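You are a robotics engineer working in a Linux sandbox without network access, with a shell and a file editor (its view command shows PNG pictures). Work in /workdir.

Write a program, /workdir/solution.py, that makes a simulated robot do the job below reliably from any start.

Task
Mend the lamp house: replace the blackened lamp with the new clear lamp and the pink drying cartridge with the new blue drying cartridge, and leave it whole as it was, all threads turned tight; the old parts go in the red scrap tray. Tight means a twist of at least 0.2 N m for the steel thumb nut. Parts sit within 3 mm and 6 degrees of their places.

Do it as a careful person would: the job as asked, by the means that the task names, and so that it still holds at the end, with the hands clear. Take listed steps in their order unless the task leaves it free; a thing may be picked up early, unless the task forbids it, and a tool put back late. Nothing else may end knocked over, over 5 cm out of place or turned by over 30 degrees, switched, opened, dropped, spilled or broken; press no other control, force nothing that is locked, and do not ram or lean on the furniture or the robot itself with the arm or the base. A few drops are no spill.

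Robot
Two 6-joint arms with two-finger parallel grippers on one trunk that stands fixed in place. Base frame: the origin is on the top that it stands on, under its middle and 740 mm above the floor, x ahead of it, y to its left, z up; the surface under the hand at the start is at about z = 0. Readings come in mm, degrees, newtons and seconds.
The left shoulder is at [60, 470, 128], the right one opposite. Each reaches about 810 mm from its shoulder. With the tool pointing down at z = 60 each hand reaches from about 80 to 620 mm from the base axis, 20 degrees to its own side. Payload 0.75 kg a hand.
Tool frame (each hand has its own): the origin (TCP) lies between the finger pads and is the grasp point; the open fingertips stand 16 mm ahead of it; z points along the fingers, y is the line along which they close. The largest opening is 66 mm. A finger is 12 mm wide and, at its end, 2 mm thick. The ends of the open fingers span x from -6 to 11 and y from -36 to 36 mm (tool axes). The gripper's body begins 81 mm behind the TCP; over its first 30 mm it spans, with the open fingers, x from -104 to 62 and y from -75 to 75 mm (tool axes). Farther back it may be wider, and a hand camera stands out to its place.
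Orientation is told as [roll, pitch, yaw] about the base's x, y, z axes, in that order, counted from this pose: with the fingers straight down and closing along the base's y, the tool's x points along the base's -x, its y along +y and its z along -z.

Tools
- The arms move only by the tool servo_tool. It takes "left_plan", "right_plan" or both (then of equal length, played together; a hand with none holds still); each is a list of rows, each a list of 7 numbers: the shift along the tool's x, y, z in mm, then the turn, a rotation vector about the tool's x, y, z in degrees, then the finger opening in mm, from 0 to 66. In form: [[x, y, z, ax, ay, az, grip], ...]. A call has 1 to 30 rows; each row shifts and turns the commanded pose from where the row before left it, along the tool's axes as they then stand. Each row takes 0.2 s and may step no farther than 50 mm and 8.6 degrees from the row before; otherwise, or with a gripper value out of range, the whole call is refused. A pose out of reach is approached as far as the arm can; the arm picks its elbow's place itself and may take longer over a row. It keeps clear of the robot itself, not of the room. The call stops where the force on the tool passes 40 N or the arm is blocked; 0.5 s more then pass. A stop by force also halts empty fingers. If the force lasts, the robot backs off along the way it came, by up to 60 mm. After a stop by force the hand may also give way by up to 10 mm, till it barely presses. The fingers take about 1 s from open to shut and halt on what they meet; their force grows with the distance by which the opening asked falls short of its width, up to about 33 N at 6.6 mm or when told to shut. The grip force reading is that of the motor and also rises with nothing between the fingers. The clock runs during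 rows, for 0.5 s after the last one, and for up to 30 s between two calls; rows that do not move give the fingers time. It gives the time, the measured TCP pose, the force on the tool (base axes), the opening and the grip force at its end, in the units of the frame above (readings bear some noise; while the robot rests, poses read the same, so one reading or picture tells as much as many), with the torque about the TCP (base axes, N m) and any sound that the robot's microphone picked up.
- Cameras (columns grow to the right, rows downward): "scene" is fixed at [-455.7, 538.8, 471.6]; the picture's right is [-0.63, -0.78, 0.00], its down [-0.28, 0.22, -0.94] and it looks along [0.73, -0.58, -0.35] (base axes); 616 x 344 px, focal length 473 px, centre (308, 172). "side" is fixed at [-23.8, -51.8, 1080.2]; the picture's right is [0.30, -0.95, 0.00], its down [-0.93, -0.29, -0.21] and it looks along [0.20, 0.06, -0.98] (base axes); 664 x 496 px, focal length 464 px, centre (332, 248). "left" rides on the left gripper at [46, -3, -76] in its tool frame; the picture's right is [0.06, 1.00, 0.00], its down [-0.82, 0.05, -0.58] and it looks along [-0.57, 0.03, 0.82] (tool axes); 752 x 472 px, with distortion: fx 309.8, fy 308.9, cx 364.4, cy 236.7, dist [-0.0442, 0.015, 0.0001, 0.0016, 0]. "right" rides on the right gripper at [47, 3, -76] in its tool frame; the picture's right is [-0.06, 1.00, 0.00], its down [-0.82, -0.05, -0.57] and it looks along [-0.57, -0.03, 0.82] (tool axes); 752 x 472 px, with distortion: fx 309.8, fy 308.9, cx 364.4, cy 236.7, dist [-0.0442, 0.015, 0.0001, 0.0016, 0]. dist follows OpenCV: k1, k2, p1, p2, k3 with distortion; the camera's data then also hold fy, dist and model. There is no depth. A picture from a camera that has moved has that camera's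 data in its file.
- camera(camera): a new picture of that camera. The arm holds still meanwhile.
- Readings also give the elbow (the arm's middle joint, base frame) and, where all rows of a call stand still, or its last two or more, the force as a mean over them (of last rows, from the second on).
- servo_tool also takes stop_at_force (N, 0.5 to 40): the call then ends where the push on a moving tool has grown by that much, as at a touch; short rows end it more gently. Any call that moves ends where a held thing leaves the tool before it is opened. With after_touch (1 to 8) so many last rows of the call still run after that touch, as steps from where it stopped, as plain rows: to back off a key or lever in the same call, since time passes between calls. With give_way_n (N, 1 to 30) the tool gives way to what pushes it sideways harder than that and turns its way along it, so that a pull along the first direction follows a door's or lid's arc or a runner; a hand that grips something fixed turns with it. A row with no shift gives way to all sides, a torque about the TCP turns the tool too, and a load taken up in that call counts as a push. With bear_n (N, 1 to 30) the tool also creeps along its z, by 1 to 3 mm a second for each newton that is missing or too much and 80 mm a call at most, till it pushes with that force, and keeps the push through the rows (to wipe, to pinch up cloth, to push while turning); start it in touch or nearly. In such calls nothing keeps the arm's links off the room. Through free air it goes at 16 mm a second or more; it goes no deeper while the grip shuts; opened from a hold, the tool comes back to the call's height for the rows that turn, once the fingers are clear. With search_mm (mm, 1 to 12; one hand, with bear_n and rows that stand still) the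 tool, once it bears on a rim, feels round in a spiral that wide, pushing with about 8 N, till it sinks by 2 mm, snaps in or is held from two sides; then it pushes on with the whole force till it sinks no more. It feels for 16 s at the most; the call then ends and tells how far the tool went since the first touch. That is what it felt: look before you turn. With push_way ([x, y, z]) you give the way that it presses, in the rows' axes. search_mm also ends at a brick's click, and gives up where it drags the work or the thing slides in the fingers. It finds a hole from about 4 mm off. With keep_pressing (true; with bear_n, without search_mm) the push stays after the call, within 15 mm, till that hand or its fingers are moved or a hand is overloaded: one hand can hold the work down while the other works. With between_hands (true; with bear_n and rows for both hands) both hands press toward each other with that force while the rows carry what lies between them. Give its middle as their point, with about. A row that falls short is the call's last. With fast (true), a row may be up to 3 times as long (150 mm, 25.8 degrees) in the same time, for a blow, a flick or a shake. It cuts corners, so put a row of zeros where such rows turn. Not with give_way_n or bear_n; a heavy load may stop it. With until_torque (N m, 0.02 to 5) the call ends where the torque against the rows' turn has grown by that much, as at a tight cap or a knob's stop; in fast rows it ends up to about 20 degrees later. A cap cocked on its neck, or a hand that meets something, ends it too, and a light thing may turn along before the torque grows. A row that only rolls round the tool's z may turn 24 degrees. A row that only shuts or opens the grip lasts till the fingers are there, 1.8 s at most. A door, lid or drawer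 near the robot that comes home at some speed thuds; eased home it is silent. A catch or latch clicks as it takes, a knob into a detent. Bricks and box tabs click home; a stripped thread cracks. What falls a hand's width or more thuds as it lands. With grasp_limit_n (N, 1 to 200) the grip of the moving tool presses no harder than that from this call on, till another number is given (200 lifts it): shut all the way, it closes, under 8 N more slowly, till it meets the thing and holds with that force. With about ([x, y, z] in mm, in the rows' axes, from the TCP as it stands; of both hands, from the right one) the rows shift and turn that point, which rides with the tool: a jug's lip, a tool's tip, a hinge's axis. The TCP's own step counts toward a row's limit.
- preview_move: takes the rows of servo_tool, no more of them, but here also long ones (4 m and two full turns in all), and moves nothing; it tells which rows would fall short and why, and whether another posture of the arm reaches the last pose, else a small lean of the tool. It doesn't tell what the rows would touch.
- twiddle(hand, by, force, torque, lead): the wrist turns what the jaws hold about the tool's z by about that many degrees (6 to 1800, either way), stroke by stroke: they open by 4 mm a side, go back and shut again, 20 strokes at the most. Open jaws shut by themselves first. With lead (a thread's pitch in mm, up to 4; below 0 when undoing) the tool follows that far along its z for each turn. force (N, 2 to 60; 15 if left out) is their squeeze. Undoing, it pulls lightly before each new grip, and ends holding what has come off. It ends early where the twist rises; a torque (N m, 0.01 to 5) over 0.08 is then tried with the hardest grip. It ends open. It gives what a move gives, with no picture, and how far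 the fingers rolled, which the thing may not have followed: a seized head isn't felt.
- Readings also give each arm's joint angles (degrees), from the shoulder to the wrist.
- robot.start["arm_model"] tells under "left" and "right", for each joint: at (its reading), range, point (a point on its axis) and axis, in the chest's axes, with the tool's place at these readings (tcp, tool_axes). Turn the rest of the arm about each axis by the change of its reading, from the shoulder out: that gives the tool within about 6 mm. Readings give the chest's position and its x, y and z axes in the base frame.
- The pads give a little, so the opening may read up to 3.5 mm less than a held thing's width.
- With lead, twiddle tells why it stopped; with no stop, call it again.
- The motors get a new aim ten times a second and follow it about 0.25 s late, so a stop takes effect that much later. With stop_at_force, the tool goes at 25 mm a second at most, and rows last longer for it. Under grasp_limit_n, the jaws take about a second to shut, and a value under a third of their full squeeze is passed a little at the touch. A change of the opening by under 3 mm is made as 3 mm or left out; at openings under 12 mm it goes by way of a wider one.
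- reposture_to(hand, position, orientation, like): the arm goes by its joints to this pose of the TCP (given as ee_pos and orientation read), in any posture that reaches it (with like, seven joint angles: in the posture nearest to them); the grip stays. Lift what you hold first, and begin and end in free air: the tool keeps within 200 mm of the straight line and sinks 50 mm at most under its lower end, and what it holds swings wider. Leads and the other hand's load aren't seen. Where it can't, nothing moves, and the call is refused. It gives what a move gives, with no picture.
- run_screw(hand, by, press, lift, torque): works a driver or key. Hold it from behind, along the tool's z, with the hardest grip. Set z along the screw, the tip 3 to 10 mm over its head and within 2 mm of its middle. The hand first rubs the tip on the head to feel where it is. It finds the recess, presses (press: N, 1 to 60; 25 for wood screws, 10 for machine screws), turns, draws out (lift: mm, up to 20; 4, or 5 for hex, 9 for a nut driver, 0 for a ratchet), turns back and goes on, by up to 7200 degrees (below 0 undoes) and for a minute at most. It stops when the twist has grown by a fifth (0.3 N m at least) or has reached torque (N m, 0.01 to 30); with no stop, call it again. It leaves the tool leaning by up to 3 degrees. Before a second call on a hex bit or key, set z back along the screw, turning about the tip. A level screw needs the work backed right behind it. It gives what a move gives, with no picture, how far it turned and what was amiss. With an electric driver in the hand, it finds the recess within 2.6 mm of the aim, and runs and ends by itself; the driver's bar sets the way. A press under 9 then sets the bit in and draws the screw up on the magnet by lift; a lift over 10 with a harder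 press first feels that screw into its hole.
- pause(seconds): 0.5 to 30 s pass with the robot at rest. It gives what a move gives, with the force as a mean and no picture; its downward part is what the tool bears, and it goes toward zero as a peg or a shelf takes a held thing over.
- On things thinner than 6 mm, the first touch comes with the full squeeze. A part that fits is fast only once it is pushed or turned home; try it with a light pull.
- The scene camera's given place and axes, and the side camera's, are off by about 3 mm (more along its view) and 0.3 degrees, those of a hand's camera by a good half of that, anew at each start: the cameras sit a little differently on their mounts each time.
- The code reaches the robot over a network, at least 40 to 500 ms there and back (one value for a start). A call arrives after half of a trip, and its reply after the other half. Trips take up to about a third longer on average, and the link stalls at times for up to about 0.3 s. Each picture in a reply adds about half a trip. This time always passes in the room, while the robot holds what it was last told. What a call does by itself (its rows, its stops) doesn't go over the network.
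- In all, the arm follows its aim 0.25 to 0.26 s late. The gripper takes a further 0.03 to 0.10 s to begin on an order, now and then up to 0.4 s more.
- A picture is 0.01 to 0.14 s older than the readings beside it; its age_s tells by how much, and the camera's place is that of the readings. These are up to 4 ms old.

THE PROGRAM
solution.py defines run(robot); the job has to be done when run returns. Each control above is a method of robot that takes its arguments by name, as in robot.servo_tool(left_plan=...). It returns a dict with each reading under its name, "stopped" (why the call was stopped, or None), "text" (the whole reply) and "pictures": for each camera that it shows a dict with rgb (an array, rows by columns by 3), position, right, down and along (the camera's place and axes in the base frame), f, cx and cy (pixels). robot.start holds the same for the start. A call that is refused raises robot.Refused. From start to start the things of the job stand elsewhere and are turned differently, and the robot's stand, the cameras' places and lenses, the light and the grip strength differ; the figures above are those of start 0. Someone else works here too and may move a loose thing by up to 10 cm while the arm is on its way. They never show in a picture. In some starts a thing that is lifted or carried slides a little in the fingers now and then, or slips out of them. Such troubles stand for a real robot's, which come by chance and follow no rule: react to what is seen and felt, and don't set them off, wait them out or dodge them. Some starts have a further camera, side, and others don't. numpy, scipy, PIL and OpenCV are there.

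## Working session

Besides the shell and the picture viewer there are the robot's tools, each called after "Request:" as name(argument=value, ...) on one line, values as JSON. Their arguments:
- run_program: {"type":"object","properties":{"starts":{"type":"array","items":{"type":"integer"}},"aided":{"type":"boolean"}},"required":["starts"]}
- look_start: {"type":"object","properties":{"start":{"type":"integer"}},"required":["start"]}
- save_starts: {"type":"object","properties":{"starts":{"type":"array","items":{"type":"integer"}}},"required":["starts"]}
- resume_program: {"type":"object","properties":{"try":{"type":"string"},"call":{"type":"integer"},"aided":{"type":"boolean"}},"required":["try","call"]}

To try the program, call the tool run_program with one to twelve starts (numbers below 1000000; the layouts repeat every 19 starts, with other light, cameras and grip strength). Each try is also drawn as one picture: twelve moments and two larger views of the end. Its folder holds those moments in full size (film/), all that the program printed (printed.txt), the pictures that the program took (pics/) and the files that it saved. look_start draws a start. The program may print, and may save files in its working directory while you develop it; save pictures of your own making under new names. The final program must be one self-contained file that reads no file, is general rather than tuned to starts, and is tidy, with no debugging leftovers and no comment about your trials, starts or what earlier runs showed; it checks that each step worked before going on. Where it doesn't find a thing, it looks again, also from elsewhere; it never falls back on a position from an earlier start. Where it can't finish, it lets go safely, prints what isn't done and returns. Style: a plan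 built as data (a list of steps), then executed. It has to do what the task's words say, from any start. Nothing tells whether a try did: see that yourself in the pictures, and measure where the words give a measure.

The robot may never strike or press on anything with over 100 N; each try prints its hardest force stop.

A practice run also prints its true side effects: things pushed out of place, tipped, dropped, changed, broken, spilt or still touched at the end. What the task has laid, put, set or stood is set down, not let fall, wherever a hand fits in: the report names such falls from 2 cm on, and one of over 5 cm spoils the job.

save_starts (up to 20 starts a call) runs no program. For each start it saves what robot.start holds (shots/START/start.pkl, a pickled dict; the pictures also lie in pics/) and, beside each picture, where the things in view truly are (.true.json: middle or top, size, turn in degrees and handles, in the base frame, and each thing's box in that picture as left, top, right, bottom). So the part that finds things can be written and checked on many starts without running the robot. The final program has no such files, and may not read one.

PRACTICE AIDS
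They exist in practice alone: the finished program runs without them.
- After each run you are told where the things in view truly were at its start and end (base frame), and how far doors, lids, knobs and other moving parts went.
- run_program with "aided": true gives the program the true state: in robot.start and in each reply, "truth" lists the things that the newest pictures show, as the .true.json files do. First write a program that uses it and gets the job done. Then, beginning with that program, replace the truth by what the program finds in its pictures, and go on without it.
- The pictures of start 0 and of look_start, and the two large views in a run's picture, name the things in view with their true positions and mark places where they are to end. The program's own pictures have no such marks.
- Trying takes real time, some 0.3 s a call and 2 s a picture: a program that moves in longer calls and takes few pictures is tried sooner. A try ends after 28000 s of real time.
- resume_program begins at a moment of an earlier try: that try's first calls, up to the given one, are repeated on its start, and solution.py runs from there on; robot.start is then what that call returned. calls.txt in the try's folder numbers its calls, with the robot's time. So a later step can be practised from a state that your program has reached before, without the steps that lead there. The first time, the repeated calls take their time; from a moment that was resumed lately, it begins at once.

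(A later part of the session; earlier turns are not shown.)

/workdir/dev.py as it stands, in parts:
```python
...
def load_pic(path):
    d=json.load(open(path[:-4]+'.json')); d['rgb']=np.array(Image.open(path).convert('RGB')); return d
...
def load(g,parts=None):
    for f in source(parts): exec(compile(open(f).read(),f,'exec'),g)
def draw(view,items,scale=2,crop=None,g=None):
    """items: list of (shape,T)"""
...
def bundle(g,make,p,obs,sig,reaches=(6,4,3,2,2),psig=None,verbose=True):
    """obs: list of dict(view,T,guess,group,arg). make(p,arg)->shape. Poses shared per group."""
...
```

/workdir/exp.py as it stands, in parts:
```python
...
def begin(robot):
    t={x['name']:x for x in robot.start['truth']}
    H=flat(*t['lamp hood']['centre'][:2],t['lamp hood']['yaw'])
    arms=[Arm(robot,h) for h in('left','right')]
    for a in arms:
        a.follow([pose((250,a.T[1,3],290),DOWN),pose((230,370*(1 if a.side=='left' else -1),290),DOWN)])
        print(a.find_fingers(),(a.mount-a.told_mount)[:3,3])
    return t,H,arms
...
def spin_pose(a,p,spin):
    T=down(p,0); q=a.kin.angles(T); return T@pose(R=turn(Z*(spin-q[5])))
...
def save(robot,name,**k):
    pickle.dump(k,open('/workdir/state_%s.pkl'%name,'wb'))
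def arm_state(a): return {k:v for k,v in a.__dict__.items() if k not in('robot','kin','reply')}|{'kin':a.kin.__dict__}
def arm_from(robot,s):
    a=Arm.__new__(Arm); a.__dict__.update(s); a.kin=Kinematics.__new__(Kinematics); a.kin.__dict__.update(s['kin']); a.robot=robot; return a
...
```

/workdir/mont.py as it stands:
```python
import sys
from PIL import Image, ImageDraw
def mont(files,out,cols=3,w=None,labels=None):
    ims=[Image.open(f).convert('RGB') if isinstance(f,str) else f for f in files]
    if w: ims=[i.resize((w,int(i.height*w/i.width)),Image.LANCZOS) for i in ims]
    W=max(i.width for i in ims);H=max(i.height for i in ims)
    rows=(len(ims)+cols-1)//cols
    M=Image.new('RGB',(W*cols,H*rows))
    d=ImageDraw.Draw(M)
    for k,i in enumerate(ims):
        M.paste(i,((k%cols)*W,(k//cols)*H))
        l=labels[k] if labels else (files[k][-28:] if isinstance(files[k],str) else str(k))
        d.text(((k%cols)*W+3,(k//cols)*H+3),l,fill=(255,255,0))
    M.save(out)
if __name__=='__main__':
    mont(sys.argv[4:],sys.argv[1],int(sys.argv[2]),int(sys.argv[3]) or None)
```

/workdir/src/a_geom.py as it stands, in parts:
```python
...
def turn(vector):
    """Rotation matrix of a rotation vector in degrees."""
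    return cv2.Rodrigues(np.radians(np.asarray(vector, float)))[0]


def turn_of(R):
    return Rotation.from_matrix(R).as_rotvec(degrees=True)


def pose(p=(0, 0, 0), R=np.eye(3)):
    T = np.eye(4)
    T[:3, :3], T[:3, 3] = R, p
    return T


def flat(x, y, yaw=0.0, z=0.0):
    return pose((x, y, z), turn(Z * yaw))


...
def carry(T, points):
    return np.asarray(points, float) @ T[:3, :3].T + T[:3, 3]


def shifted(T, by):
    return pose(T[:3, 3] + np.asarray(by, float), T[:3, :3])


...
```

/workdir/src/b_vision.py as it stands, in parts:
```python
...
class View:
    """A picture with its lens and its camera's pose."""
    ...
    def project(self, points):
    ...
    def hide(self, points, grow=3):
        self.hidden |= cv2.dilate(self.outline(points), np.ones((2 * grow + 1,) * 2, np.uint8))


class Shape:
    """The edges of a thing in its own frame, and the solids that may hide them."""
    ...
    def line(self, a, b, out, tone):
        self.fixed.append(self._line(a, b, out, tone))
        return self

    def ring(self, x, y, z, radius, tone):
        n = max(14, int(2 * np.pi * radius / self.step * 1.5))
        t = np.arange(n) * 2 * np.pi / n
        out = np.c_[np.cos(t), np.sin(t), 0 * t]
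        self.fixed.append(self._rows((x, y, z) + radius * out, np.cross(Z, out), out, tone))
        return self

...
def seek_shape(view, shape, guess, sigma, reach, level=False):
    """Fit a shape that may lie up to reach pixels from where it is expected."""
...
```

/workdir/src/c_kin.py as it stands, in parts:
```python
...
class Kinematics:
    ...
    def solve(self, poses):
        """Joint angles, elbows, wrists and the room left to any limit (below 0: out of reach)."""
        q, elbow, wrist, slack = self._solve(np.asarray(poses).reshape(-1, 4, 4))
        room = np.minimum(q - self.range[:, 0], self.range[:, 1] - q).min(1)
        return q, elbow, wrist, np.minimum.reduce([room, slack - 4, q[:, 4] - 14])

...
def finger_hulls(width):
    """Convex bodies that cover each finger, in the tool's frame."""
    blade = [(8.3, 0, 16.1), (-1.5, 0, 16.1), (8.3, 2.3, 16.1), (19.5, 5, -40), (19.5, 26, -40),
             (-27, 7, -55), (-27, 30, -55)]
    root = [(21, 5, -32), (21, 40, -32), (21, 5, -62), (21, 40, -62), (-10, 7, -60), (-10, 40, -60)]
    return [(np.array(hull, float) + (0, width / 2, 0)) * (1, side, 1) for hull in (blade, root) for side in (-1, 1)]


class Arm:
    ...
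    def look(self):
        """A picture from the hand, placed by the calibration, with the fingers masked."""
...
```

View /workdir/v/b.png

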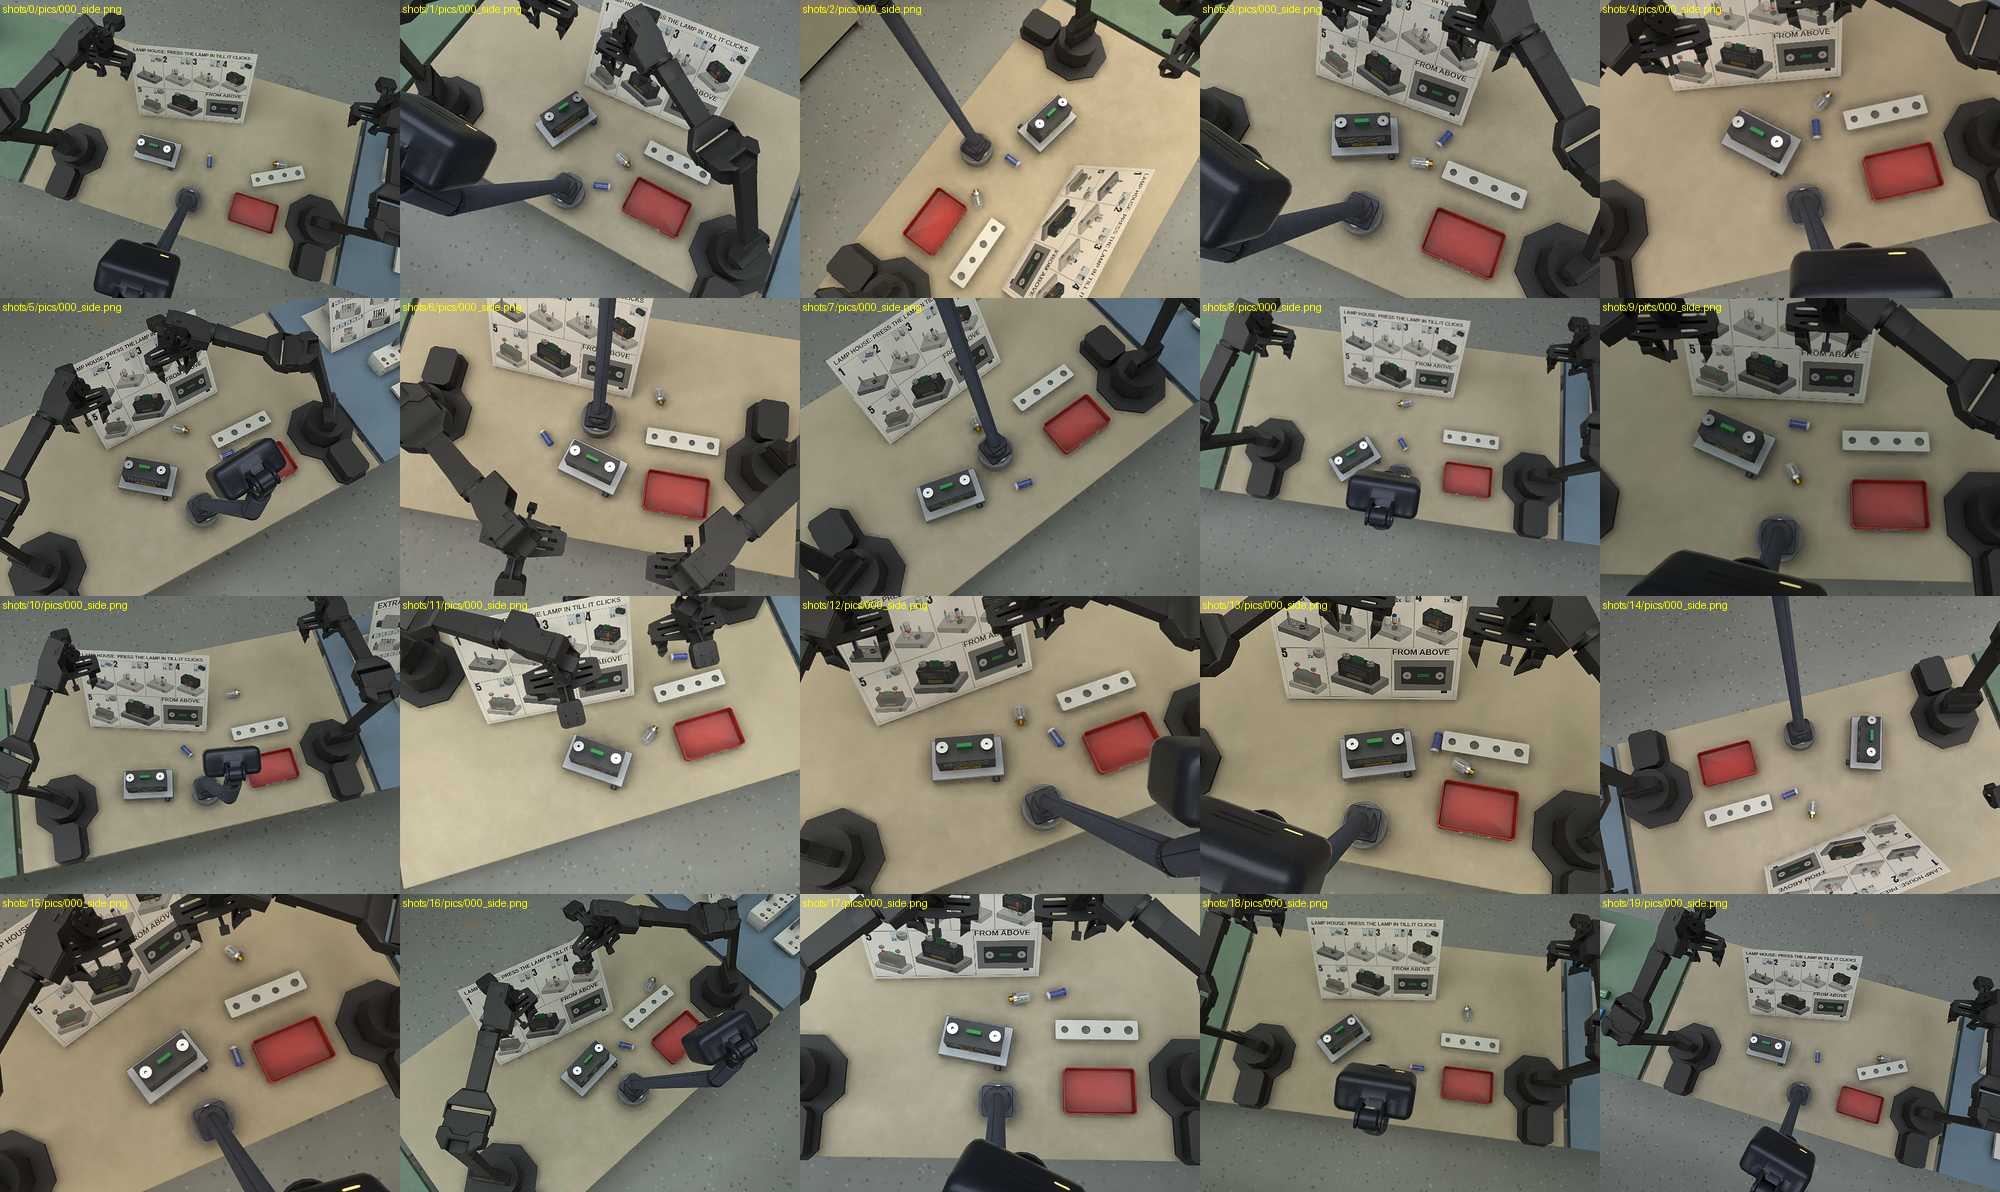

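```bash
cd /workdir && cat >> exp.py <<'E'
class FakeRobot: pass
def offline_view(path,a,width=None):
    v=View(load_pic(path)); a.read=v.T@inv(a.told_mount); v.T=a.T@a.mount
    if width is not None:
        for hull in finger_hulls(width): v.hide(carry(a.T,hull),3)
    return v
def cyl_pts(x,r,z0,z1):
    t=np.linspace(0,2*np.pi,16); return np.vstack([np.c_[x+r*np.cos(t),r*np.sin(t),0*t+z] for z in(z0,z1)])
E
cat > t1.py <<'E'
from exp import *
S=pickle.load(open('state_open15.pkl','rb')); a=arm_from(None,S['a'])
H0=flat(157,46.4,-75.3)
# params: xl, rl_out, rl_in, zl, xc, rc_out, rc_in, zc, xp, rpost, zsh, rstud, ztop, rpink, zpink, rlamp, zlamp_sh
def make(p,arg):
    xl,rlo,rli,zl,xc,rco,rci,zc,xp,rp,zs,rs,zt,rk,zk,bx,by,bz=p
    s=Shape().box((-bx,-by,0),(bx,by,bz),'cool',5)
    for x in(-xp,xp): s.ring(x,0,zt,rs,'any').rod(x,0,zs,zt,rs).rod(x,0,30,zs,rp,'any')
    if 'L' in arg: s.rod(xl,0,30,84,14.5)
    else: s.ring(xl,0,zl,rlo,'any').ring(xl,0,zl,rli,'dark').rod(xl,0,30,zl-.5,rlo)
    if 'C' in arg: s.rod(xc,0,30,zk,rk).ring(xc,0,zk,rk,'red').rod(xc,0,30,zc,rco,'dark')
    elif 'c' in arg: s.ring(xc,0,zc,rco,'dark').rod(xc,0,30,zc-.5,rco,'dark')
    else: s.rod(xc,0,30,90,14)
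    return s
obs=[]
for run,i,w,arg,held in[(16,298,66,'LC',0),(16,300,66,'LC',0),(16,302,66,'LC',0),(16,307,66,'LC',0),(16,304,66,'LC',0),(16,295,66,'LC',0),(18,350,18.6,'Lc',11),(18,352,18.6,'Lc',11),(18,360,18.6,'Lc',11),(18,417,26.4,'',16),(18,419,26.4,'',16),(18,428,26.4,'',16),(18,414,26.4,'',16)]:
    v=offline_view('runs/%03d_start15/pics/%03d_left.png'%(run,i),a,w)
    if held: v.hide(carry(a.T,cyl_pts(2,held,-6,45)),4)
    p0=[-19,14,8,42,19.5,13.5,10.3,43.5,48,4.5,93,2.8,105,9.8,78,85,50,30]
    f=seek_shape(v,make(p0,arg),H0,[6,6,2,.7,.7,2],25); D=inv(H0)@f.T; print(i,round(f.share,2),f.count,D[:3,3],turn_of(D[:3,:3]))
    obs.append(dict(view=v,T=f.T,guess=H0,group=i,arg=arg))
p,Ts=bundle(globals(),make,p0,obs,[6,6,2,.7,.7,2],psig=[1,1,1,1,1,1,1,1,.05,1,1,1,.5,1,.5,.5,.5,.5])
mont([draw(o['view'],[(make(p,o['arg']),Ts[o['group']])],2,(190,0,570,240)) for o in obs[:12:2]+obs[7:12:2]],'v/b.png',3)
E
python3 t1.py
```

```text
298 0.62 191 [0.44 0.6  0.43] [0.18 0.95 0.22]
300 0.53 146 [ 3.31 -0.24  0.37] [-0.12  0.52 -0.67]
302 0.78 178 [2.15 1.14 0.13] [-0.24  0.18 -0.32]
307 0.52 160 [ 2.85 -0.73  0.19] [-0.08  0.22 -0.49]
304 0.61 196 [0.93 1.05 0.52] [0.32 0.59 0.  ]
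295 0.85 237 [ 2.48  1.55 -0.78] [-0.08 -0.16 -0.23]
350 0.75 224 [0.37 1.05 0.64] [-0.03  0.08 -0.17]
352 0.77 208 [ 0.74 -0.31  0.5 ] [-0.18  0.01 -0.35]
360 0.89 101 [1.24 1.17 0.21] [ 0.15  0.07 -0.29]
417 0.73 210 [-3.94  1.68  0.33] [ 0.63 -0.18 -0.48]
419 0.73 212 [-3.17  0.4   0.2 ] [0.48 1.61 0.06]
428 0.82 172 [-2.05  1.87  0.31] [ 0.21 -0.21 -0.67]
414 0.88 171 [-1.52  2.14 -0.72] [ 0.73  0.21 -0.46]
6 [-18.63  14.27   8.34  42.23  20.58  13.69  10.3   43.58  48.03   4.62  93.     2.62 104.94  10.04  77.25  84.84  49.65  30.75] 0.64
4 [-18.33  14.41   8.44  41.65  20.8   13.9   10.3   43.03  48.02   4.7   93.     2.47 104.91  10.21  77.12  84.69  49.51  31.17] 0.72
3 [-18.13  14.47   8.49  41.33  20.9   13.99  10.3   43.11  48.02   4.75  93.     2.36 104.92  10.24  77.06  84.68  49.48  31.27] 0.77
2 [-18.    14.52   8.51  41.18  20.94  14.01  10.3   43.32  48.02   4.79  93.     2.29 104.96  10.23  77.13  84.73  49.52  31.16] 0.8
2 [-17.9   14.56   8.49  41.15  20.96  14.01  10.3   43.41  48.02   4.82  93.     2.23 104.98  10.2   77.16  84.73  49.51  31.13] 0.8
sd [0.11 0.08 0.1  0.56 0.06 0.05 1.   0.6  0.05 0.02 1.   0.05 0.28 0.06 0.29 0.15 0.09 0.32]
```

View /workdir/v/b.png

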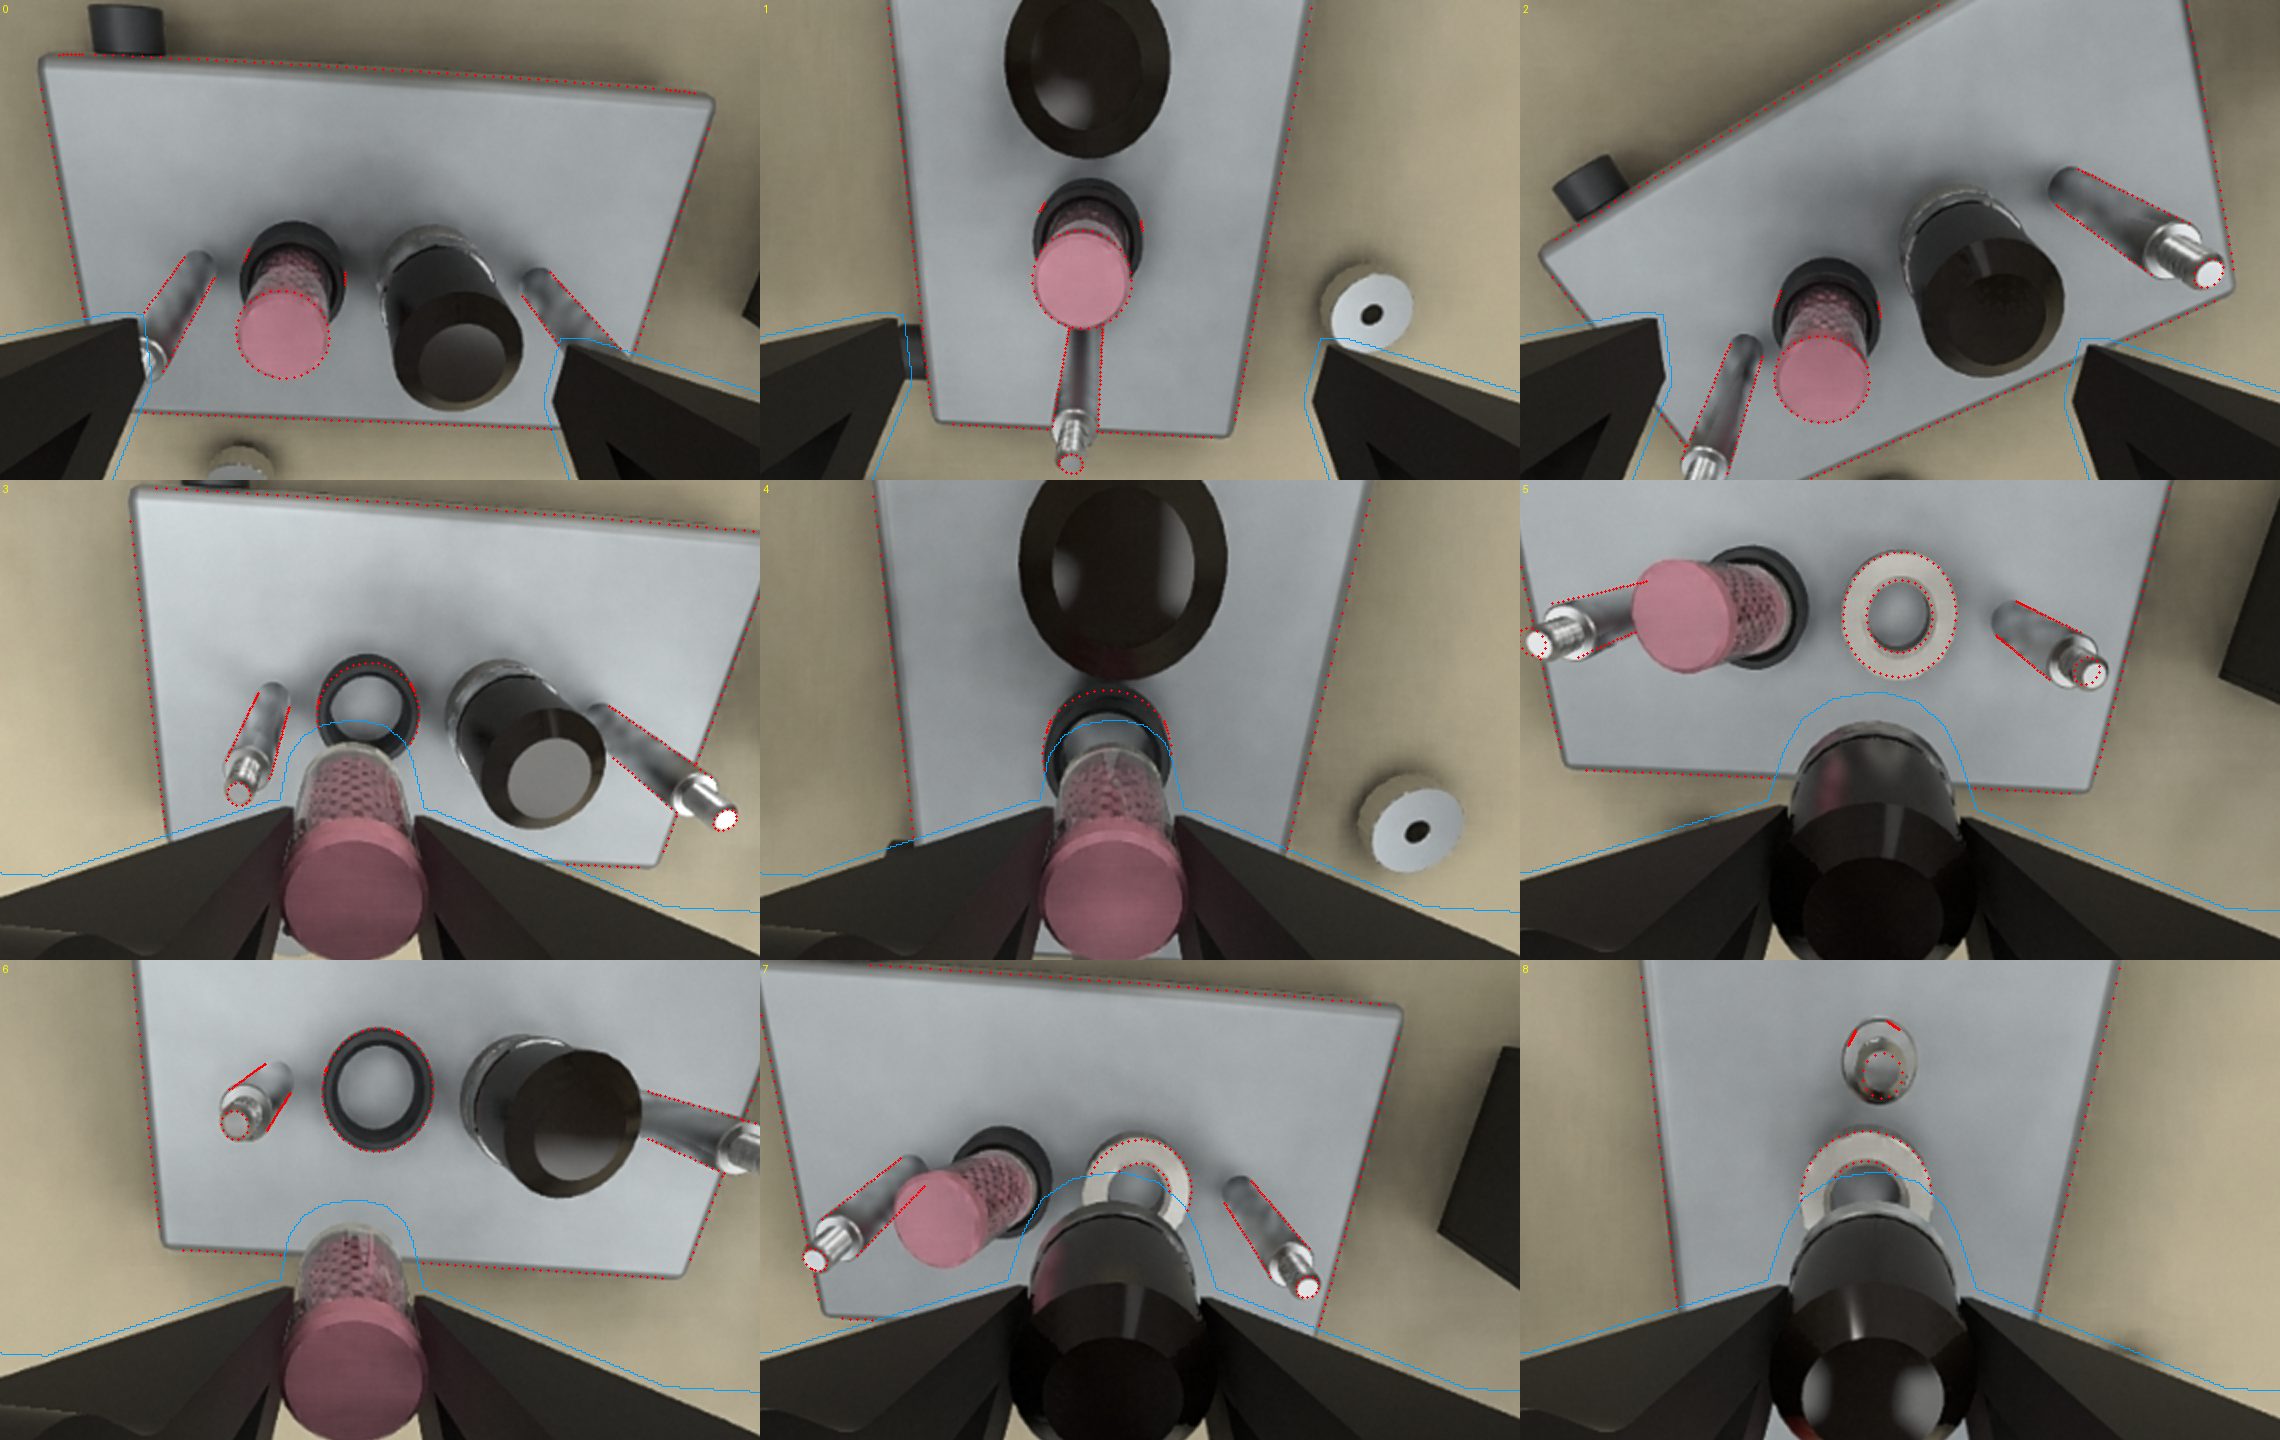

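```bash
cd /workdir && cat > t2.py <<'E'
from exp import *
ims=[]
for s,cam,side in[(11,'side','right'),(6,'side','left'),(0,'scene','left'),(15,'scene','left')]:
    st=pickle.load(open('shots/%d/start.pkl'%s,'rb'))
    class R: start=st
    a=Arm(R,side); v=View(st['pictures'][cam]); sc=4
    im=cv2.resize(np.clip(v.rgb*2.2,0,255).astype(np.uint8),None,fx=sc,fy=sc,interpolation=cv2.INTER_CUBIC)
    def ln(p,q,c):
        A,B=((v.project(np.array([p,q]))+.5)*sc).astype(int); cv2.line(im,tuple(map(int,A)),tuple(map(int,B)),c,1)
    T=a.read
    import itertools
    C=list(itertools.product((-104,62),(-75,75),(-111,-81)))
    for p,q in itertools.combinations(C,2):
        if sum(x!=y for x,y in zip(p,q))==1: ln(carry(T,p),carry(T,q),(255,0,0))
    q,e,w,_=a.kin.solve(T); ln(T[:3,3],w[0],(0,255,0)); ln(w[0],e[0],(0,255,255)); ln(e[0],a.kin.shoulder,(255,255,0))
    ln(carry(T,(0,0,-76)),carry(T,(46,0,-76)),(255,0,255))
    c=(v.project(carry(T,(0,0,-110)))*sc).astype(int); ims.append(Image.fromarray(im).crop((c[0]-450,c[1]-380,c[0]+450,c[1]+380)))
mont(ims,'v/b.png',2)
E
python3 t2.py
```

```text
(no output)
```

View /workdir/v/b.png

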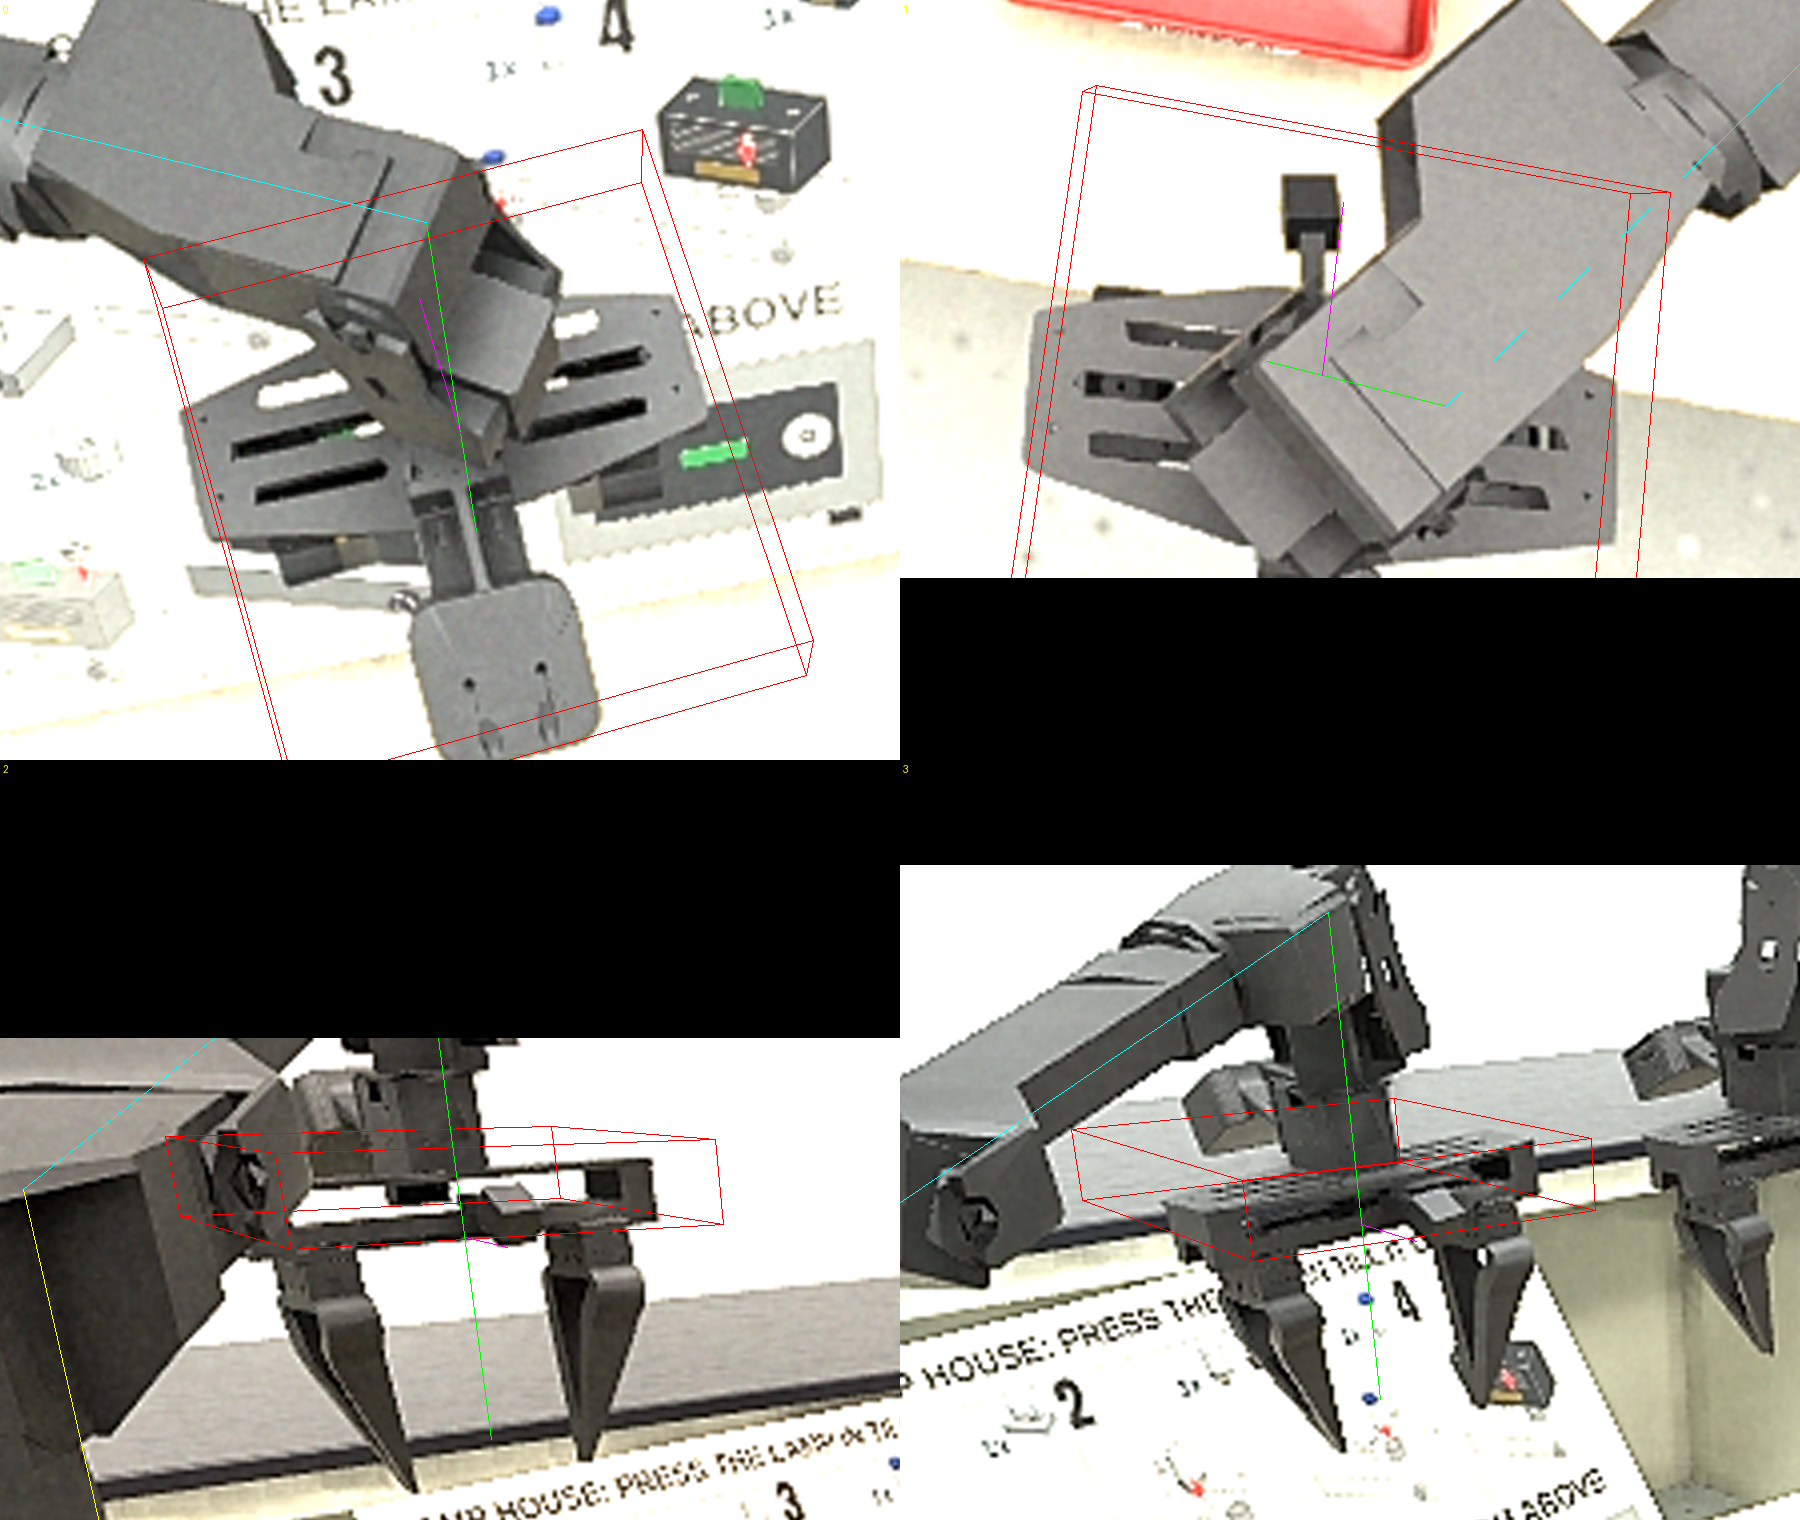

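```bash
cd /workdir
cat > solution.py <<'E'
import sys; sys.path.insert(0,'/workdir')
from exp import *
def run(robot):
    t,H,(a,b)=begin(robot)
    def at(name,z,spin,tilt=(0,0),back=0):
        c=np.array(t[name]['centre' if 'centre' in t[name] else 'top'],float)
        T=spin_pose(b,(c[0],c[1],z),spin); T=T@pose(R=turn([tilt[0],tilt[1],0]))
        T=shifted(T,(c-T[:3,3]-T[:3,2]*(c[2]-z)/T[2,2])*[1,1,0]+T[:3,0]*back)
        if b.kin.solve(T)[3][0]>1: b.go(T,rest=2); b.look()
    for z,s,tl in[(220,0,(0,0)),(170,90,(0,0)),(170,-90,(0,-15)),(170,30,(15,0))]: at('spares holder',z,s,tl)
    for z,s,tl in[(220,0,(0,0)),(170,90,(0,0)),(170,-90,(0,0))]: at('red scrap tray',z,s,tl)
    at('clear lamp',170,0)
    for z,s,tl in[(110,0,(0,0)),(75,0,(0,0)),(75,60,(0,0)),(75,-60,(0,0)),(75,-120,(0,0))]: at('clear lamp',z,s,tl)
    at('clear lamp',170,0); at('blue drying cartridge',170,0)
    for z,s,tl in[(110,0,(0,0)),(75,0,(0,0)),(75,60,(0,0)),(75,120,(0,0))]: at('blue drying cartridge',z,s,tl)
    at('blue drying cartridge',170,0)
    save(robot,'spares15',b=arm_state(b))
E
```

```text
(no output)
```

Request:
run_program(starts=[15], aided=true)

```text
start 15: the program ran to its end; ended at 75 s after 45 calls; force stops 0; side effects: none; picture: runs/019_start15/film.png
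truly, at the start (base frame, mm): lamp house base middle [152.0, 45.0, 52.0], turned -75.0 degrees; lamp hood middle [157.0, 46.0, 75.0], turned -75.0 degrees; blue drying cartridge middle [118.0, -113.0, 10.0], turned -4.0 degrees; clear lamp middle [361.0, -214.0, 14.0], turned -57.0 degrees; steel thumb nut middle [145.0, 93.0, 104.0], turned -75.0 degrees; steel thumb nut middle [169.0, 0.0, 104.0], turned -75.0 degrees; lamp scrap top [80.0, -240.0, 4.0], turned -90.0 degrees; leaflet middle [448.0, 81.0, 133.0], turned -74.0 degrees; spares holder middle [230.0, -240.0, 10.0], turned -90.0 degrees; red scrap tray middle [80.0, -240.0, 15.0], turned -90.0 degrees
truly, at the end (base frame, mm): lamp house base middle [152.0, 45.0, 52.0], turned -75.0 degrees; lamp hood middle [157.0, 46.0, 75.0], turned -75.0 degrees; blue drying cartridge middle [118.0, -113.0, 10.0], turned -4.0 degrees; clear lamp middle [361.0, -214.0, 14.0], turned -57.0 degrees; steel thumb nut middle [145.0, 93.0, 104.0], turned -75.0 degrees; steel thumb nut middle [169.0, 0.0, 104.0], turned -75.0 degrees; lamp scrap top [80.0, -240.0, 4.0], turned -90.0 degrees; red scrap tray middle [80.0, -240.0, 15.0], turned -90.0 degrees; spares holder middle [230.0, -240.0, 10.0], turned -90.0 degrees; leaflet middle [448.0, 81.0, 133.0], turned -74.0 degrees
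True [-2.13  0.74  3.11]
True [-0.62  2.03  1.1 ]
```

```bash
cd /workdir && ls runs/019*/pics | grep png | tr '\n' ' '| sed 's/_right.png//g'; python3 - <<'E'
from dev import *
fs=sorted(glob.glob('runs/019_start15/pics/*_right.png'))[2:]
print(len(fs))
ims=[Image.open(f).crop((130,0,630,260)) for f in fs[:7]]
ims+=[Image.open(f).crop((250,30,500,230)).resize((500,400),Image.BICUBIC) for f in fs[8:13]+fs[15:19]]
mont(ims,'v/b.png',4)
E
```

```text
000_left.png 000 000_scene.png 000_side.png 002_left.png 005 007 010 014 017 019 022 025 027 030 032 034 037 039 042 044 046 049 051 054 056 20
```

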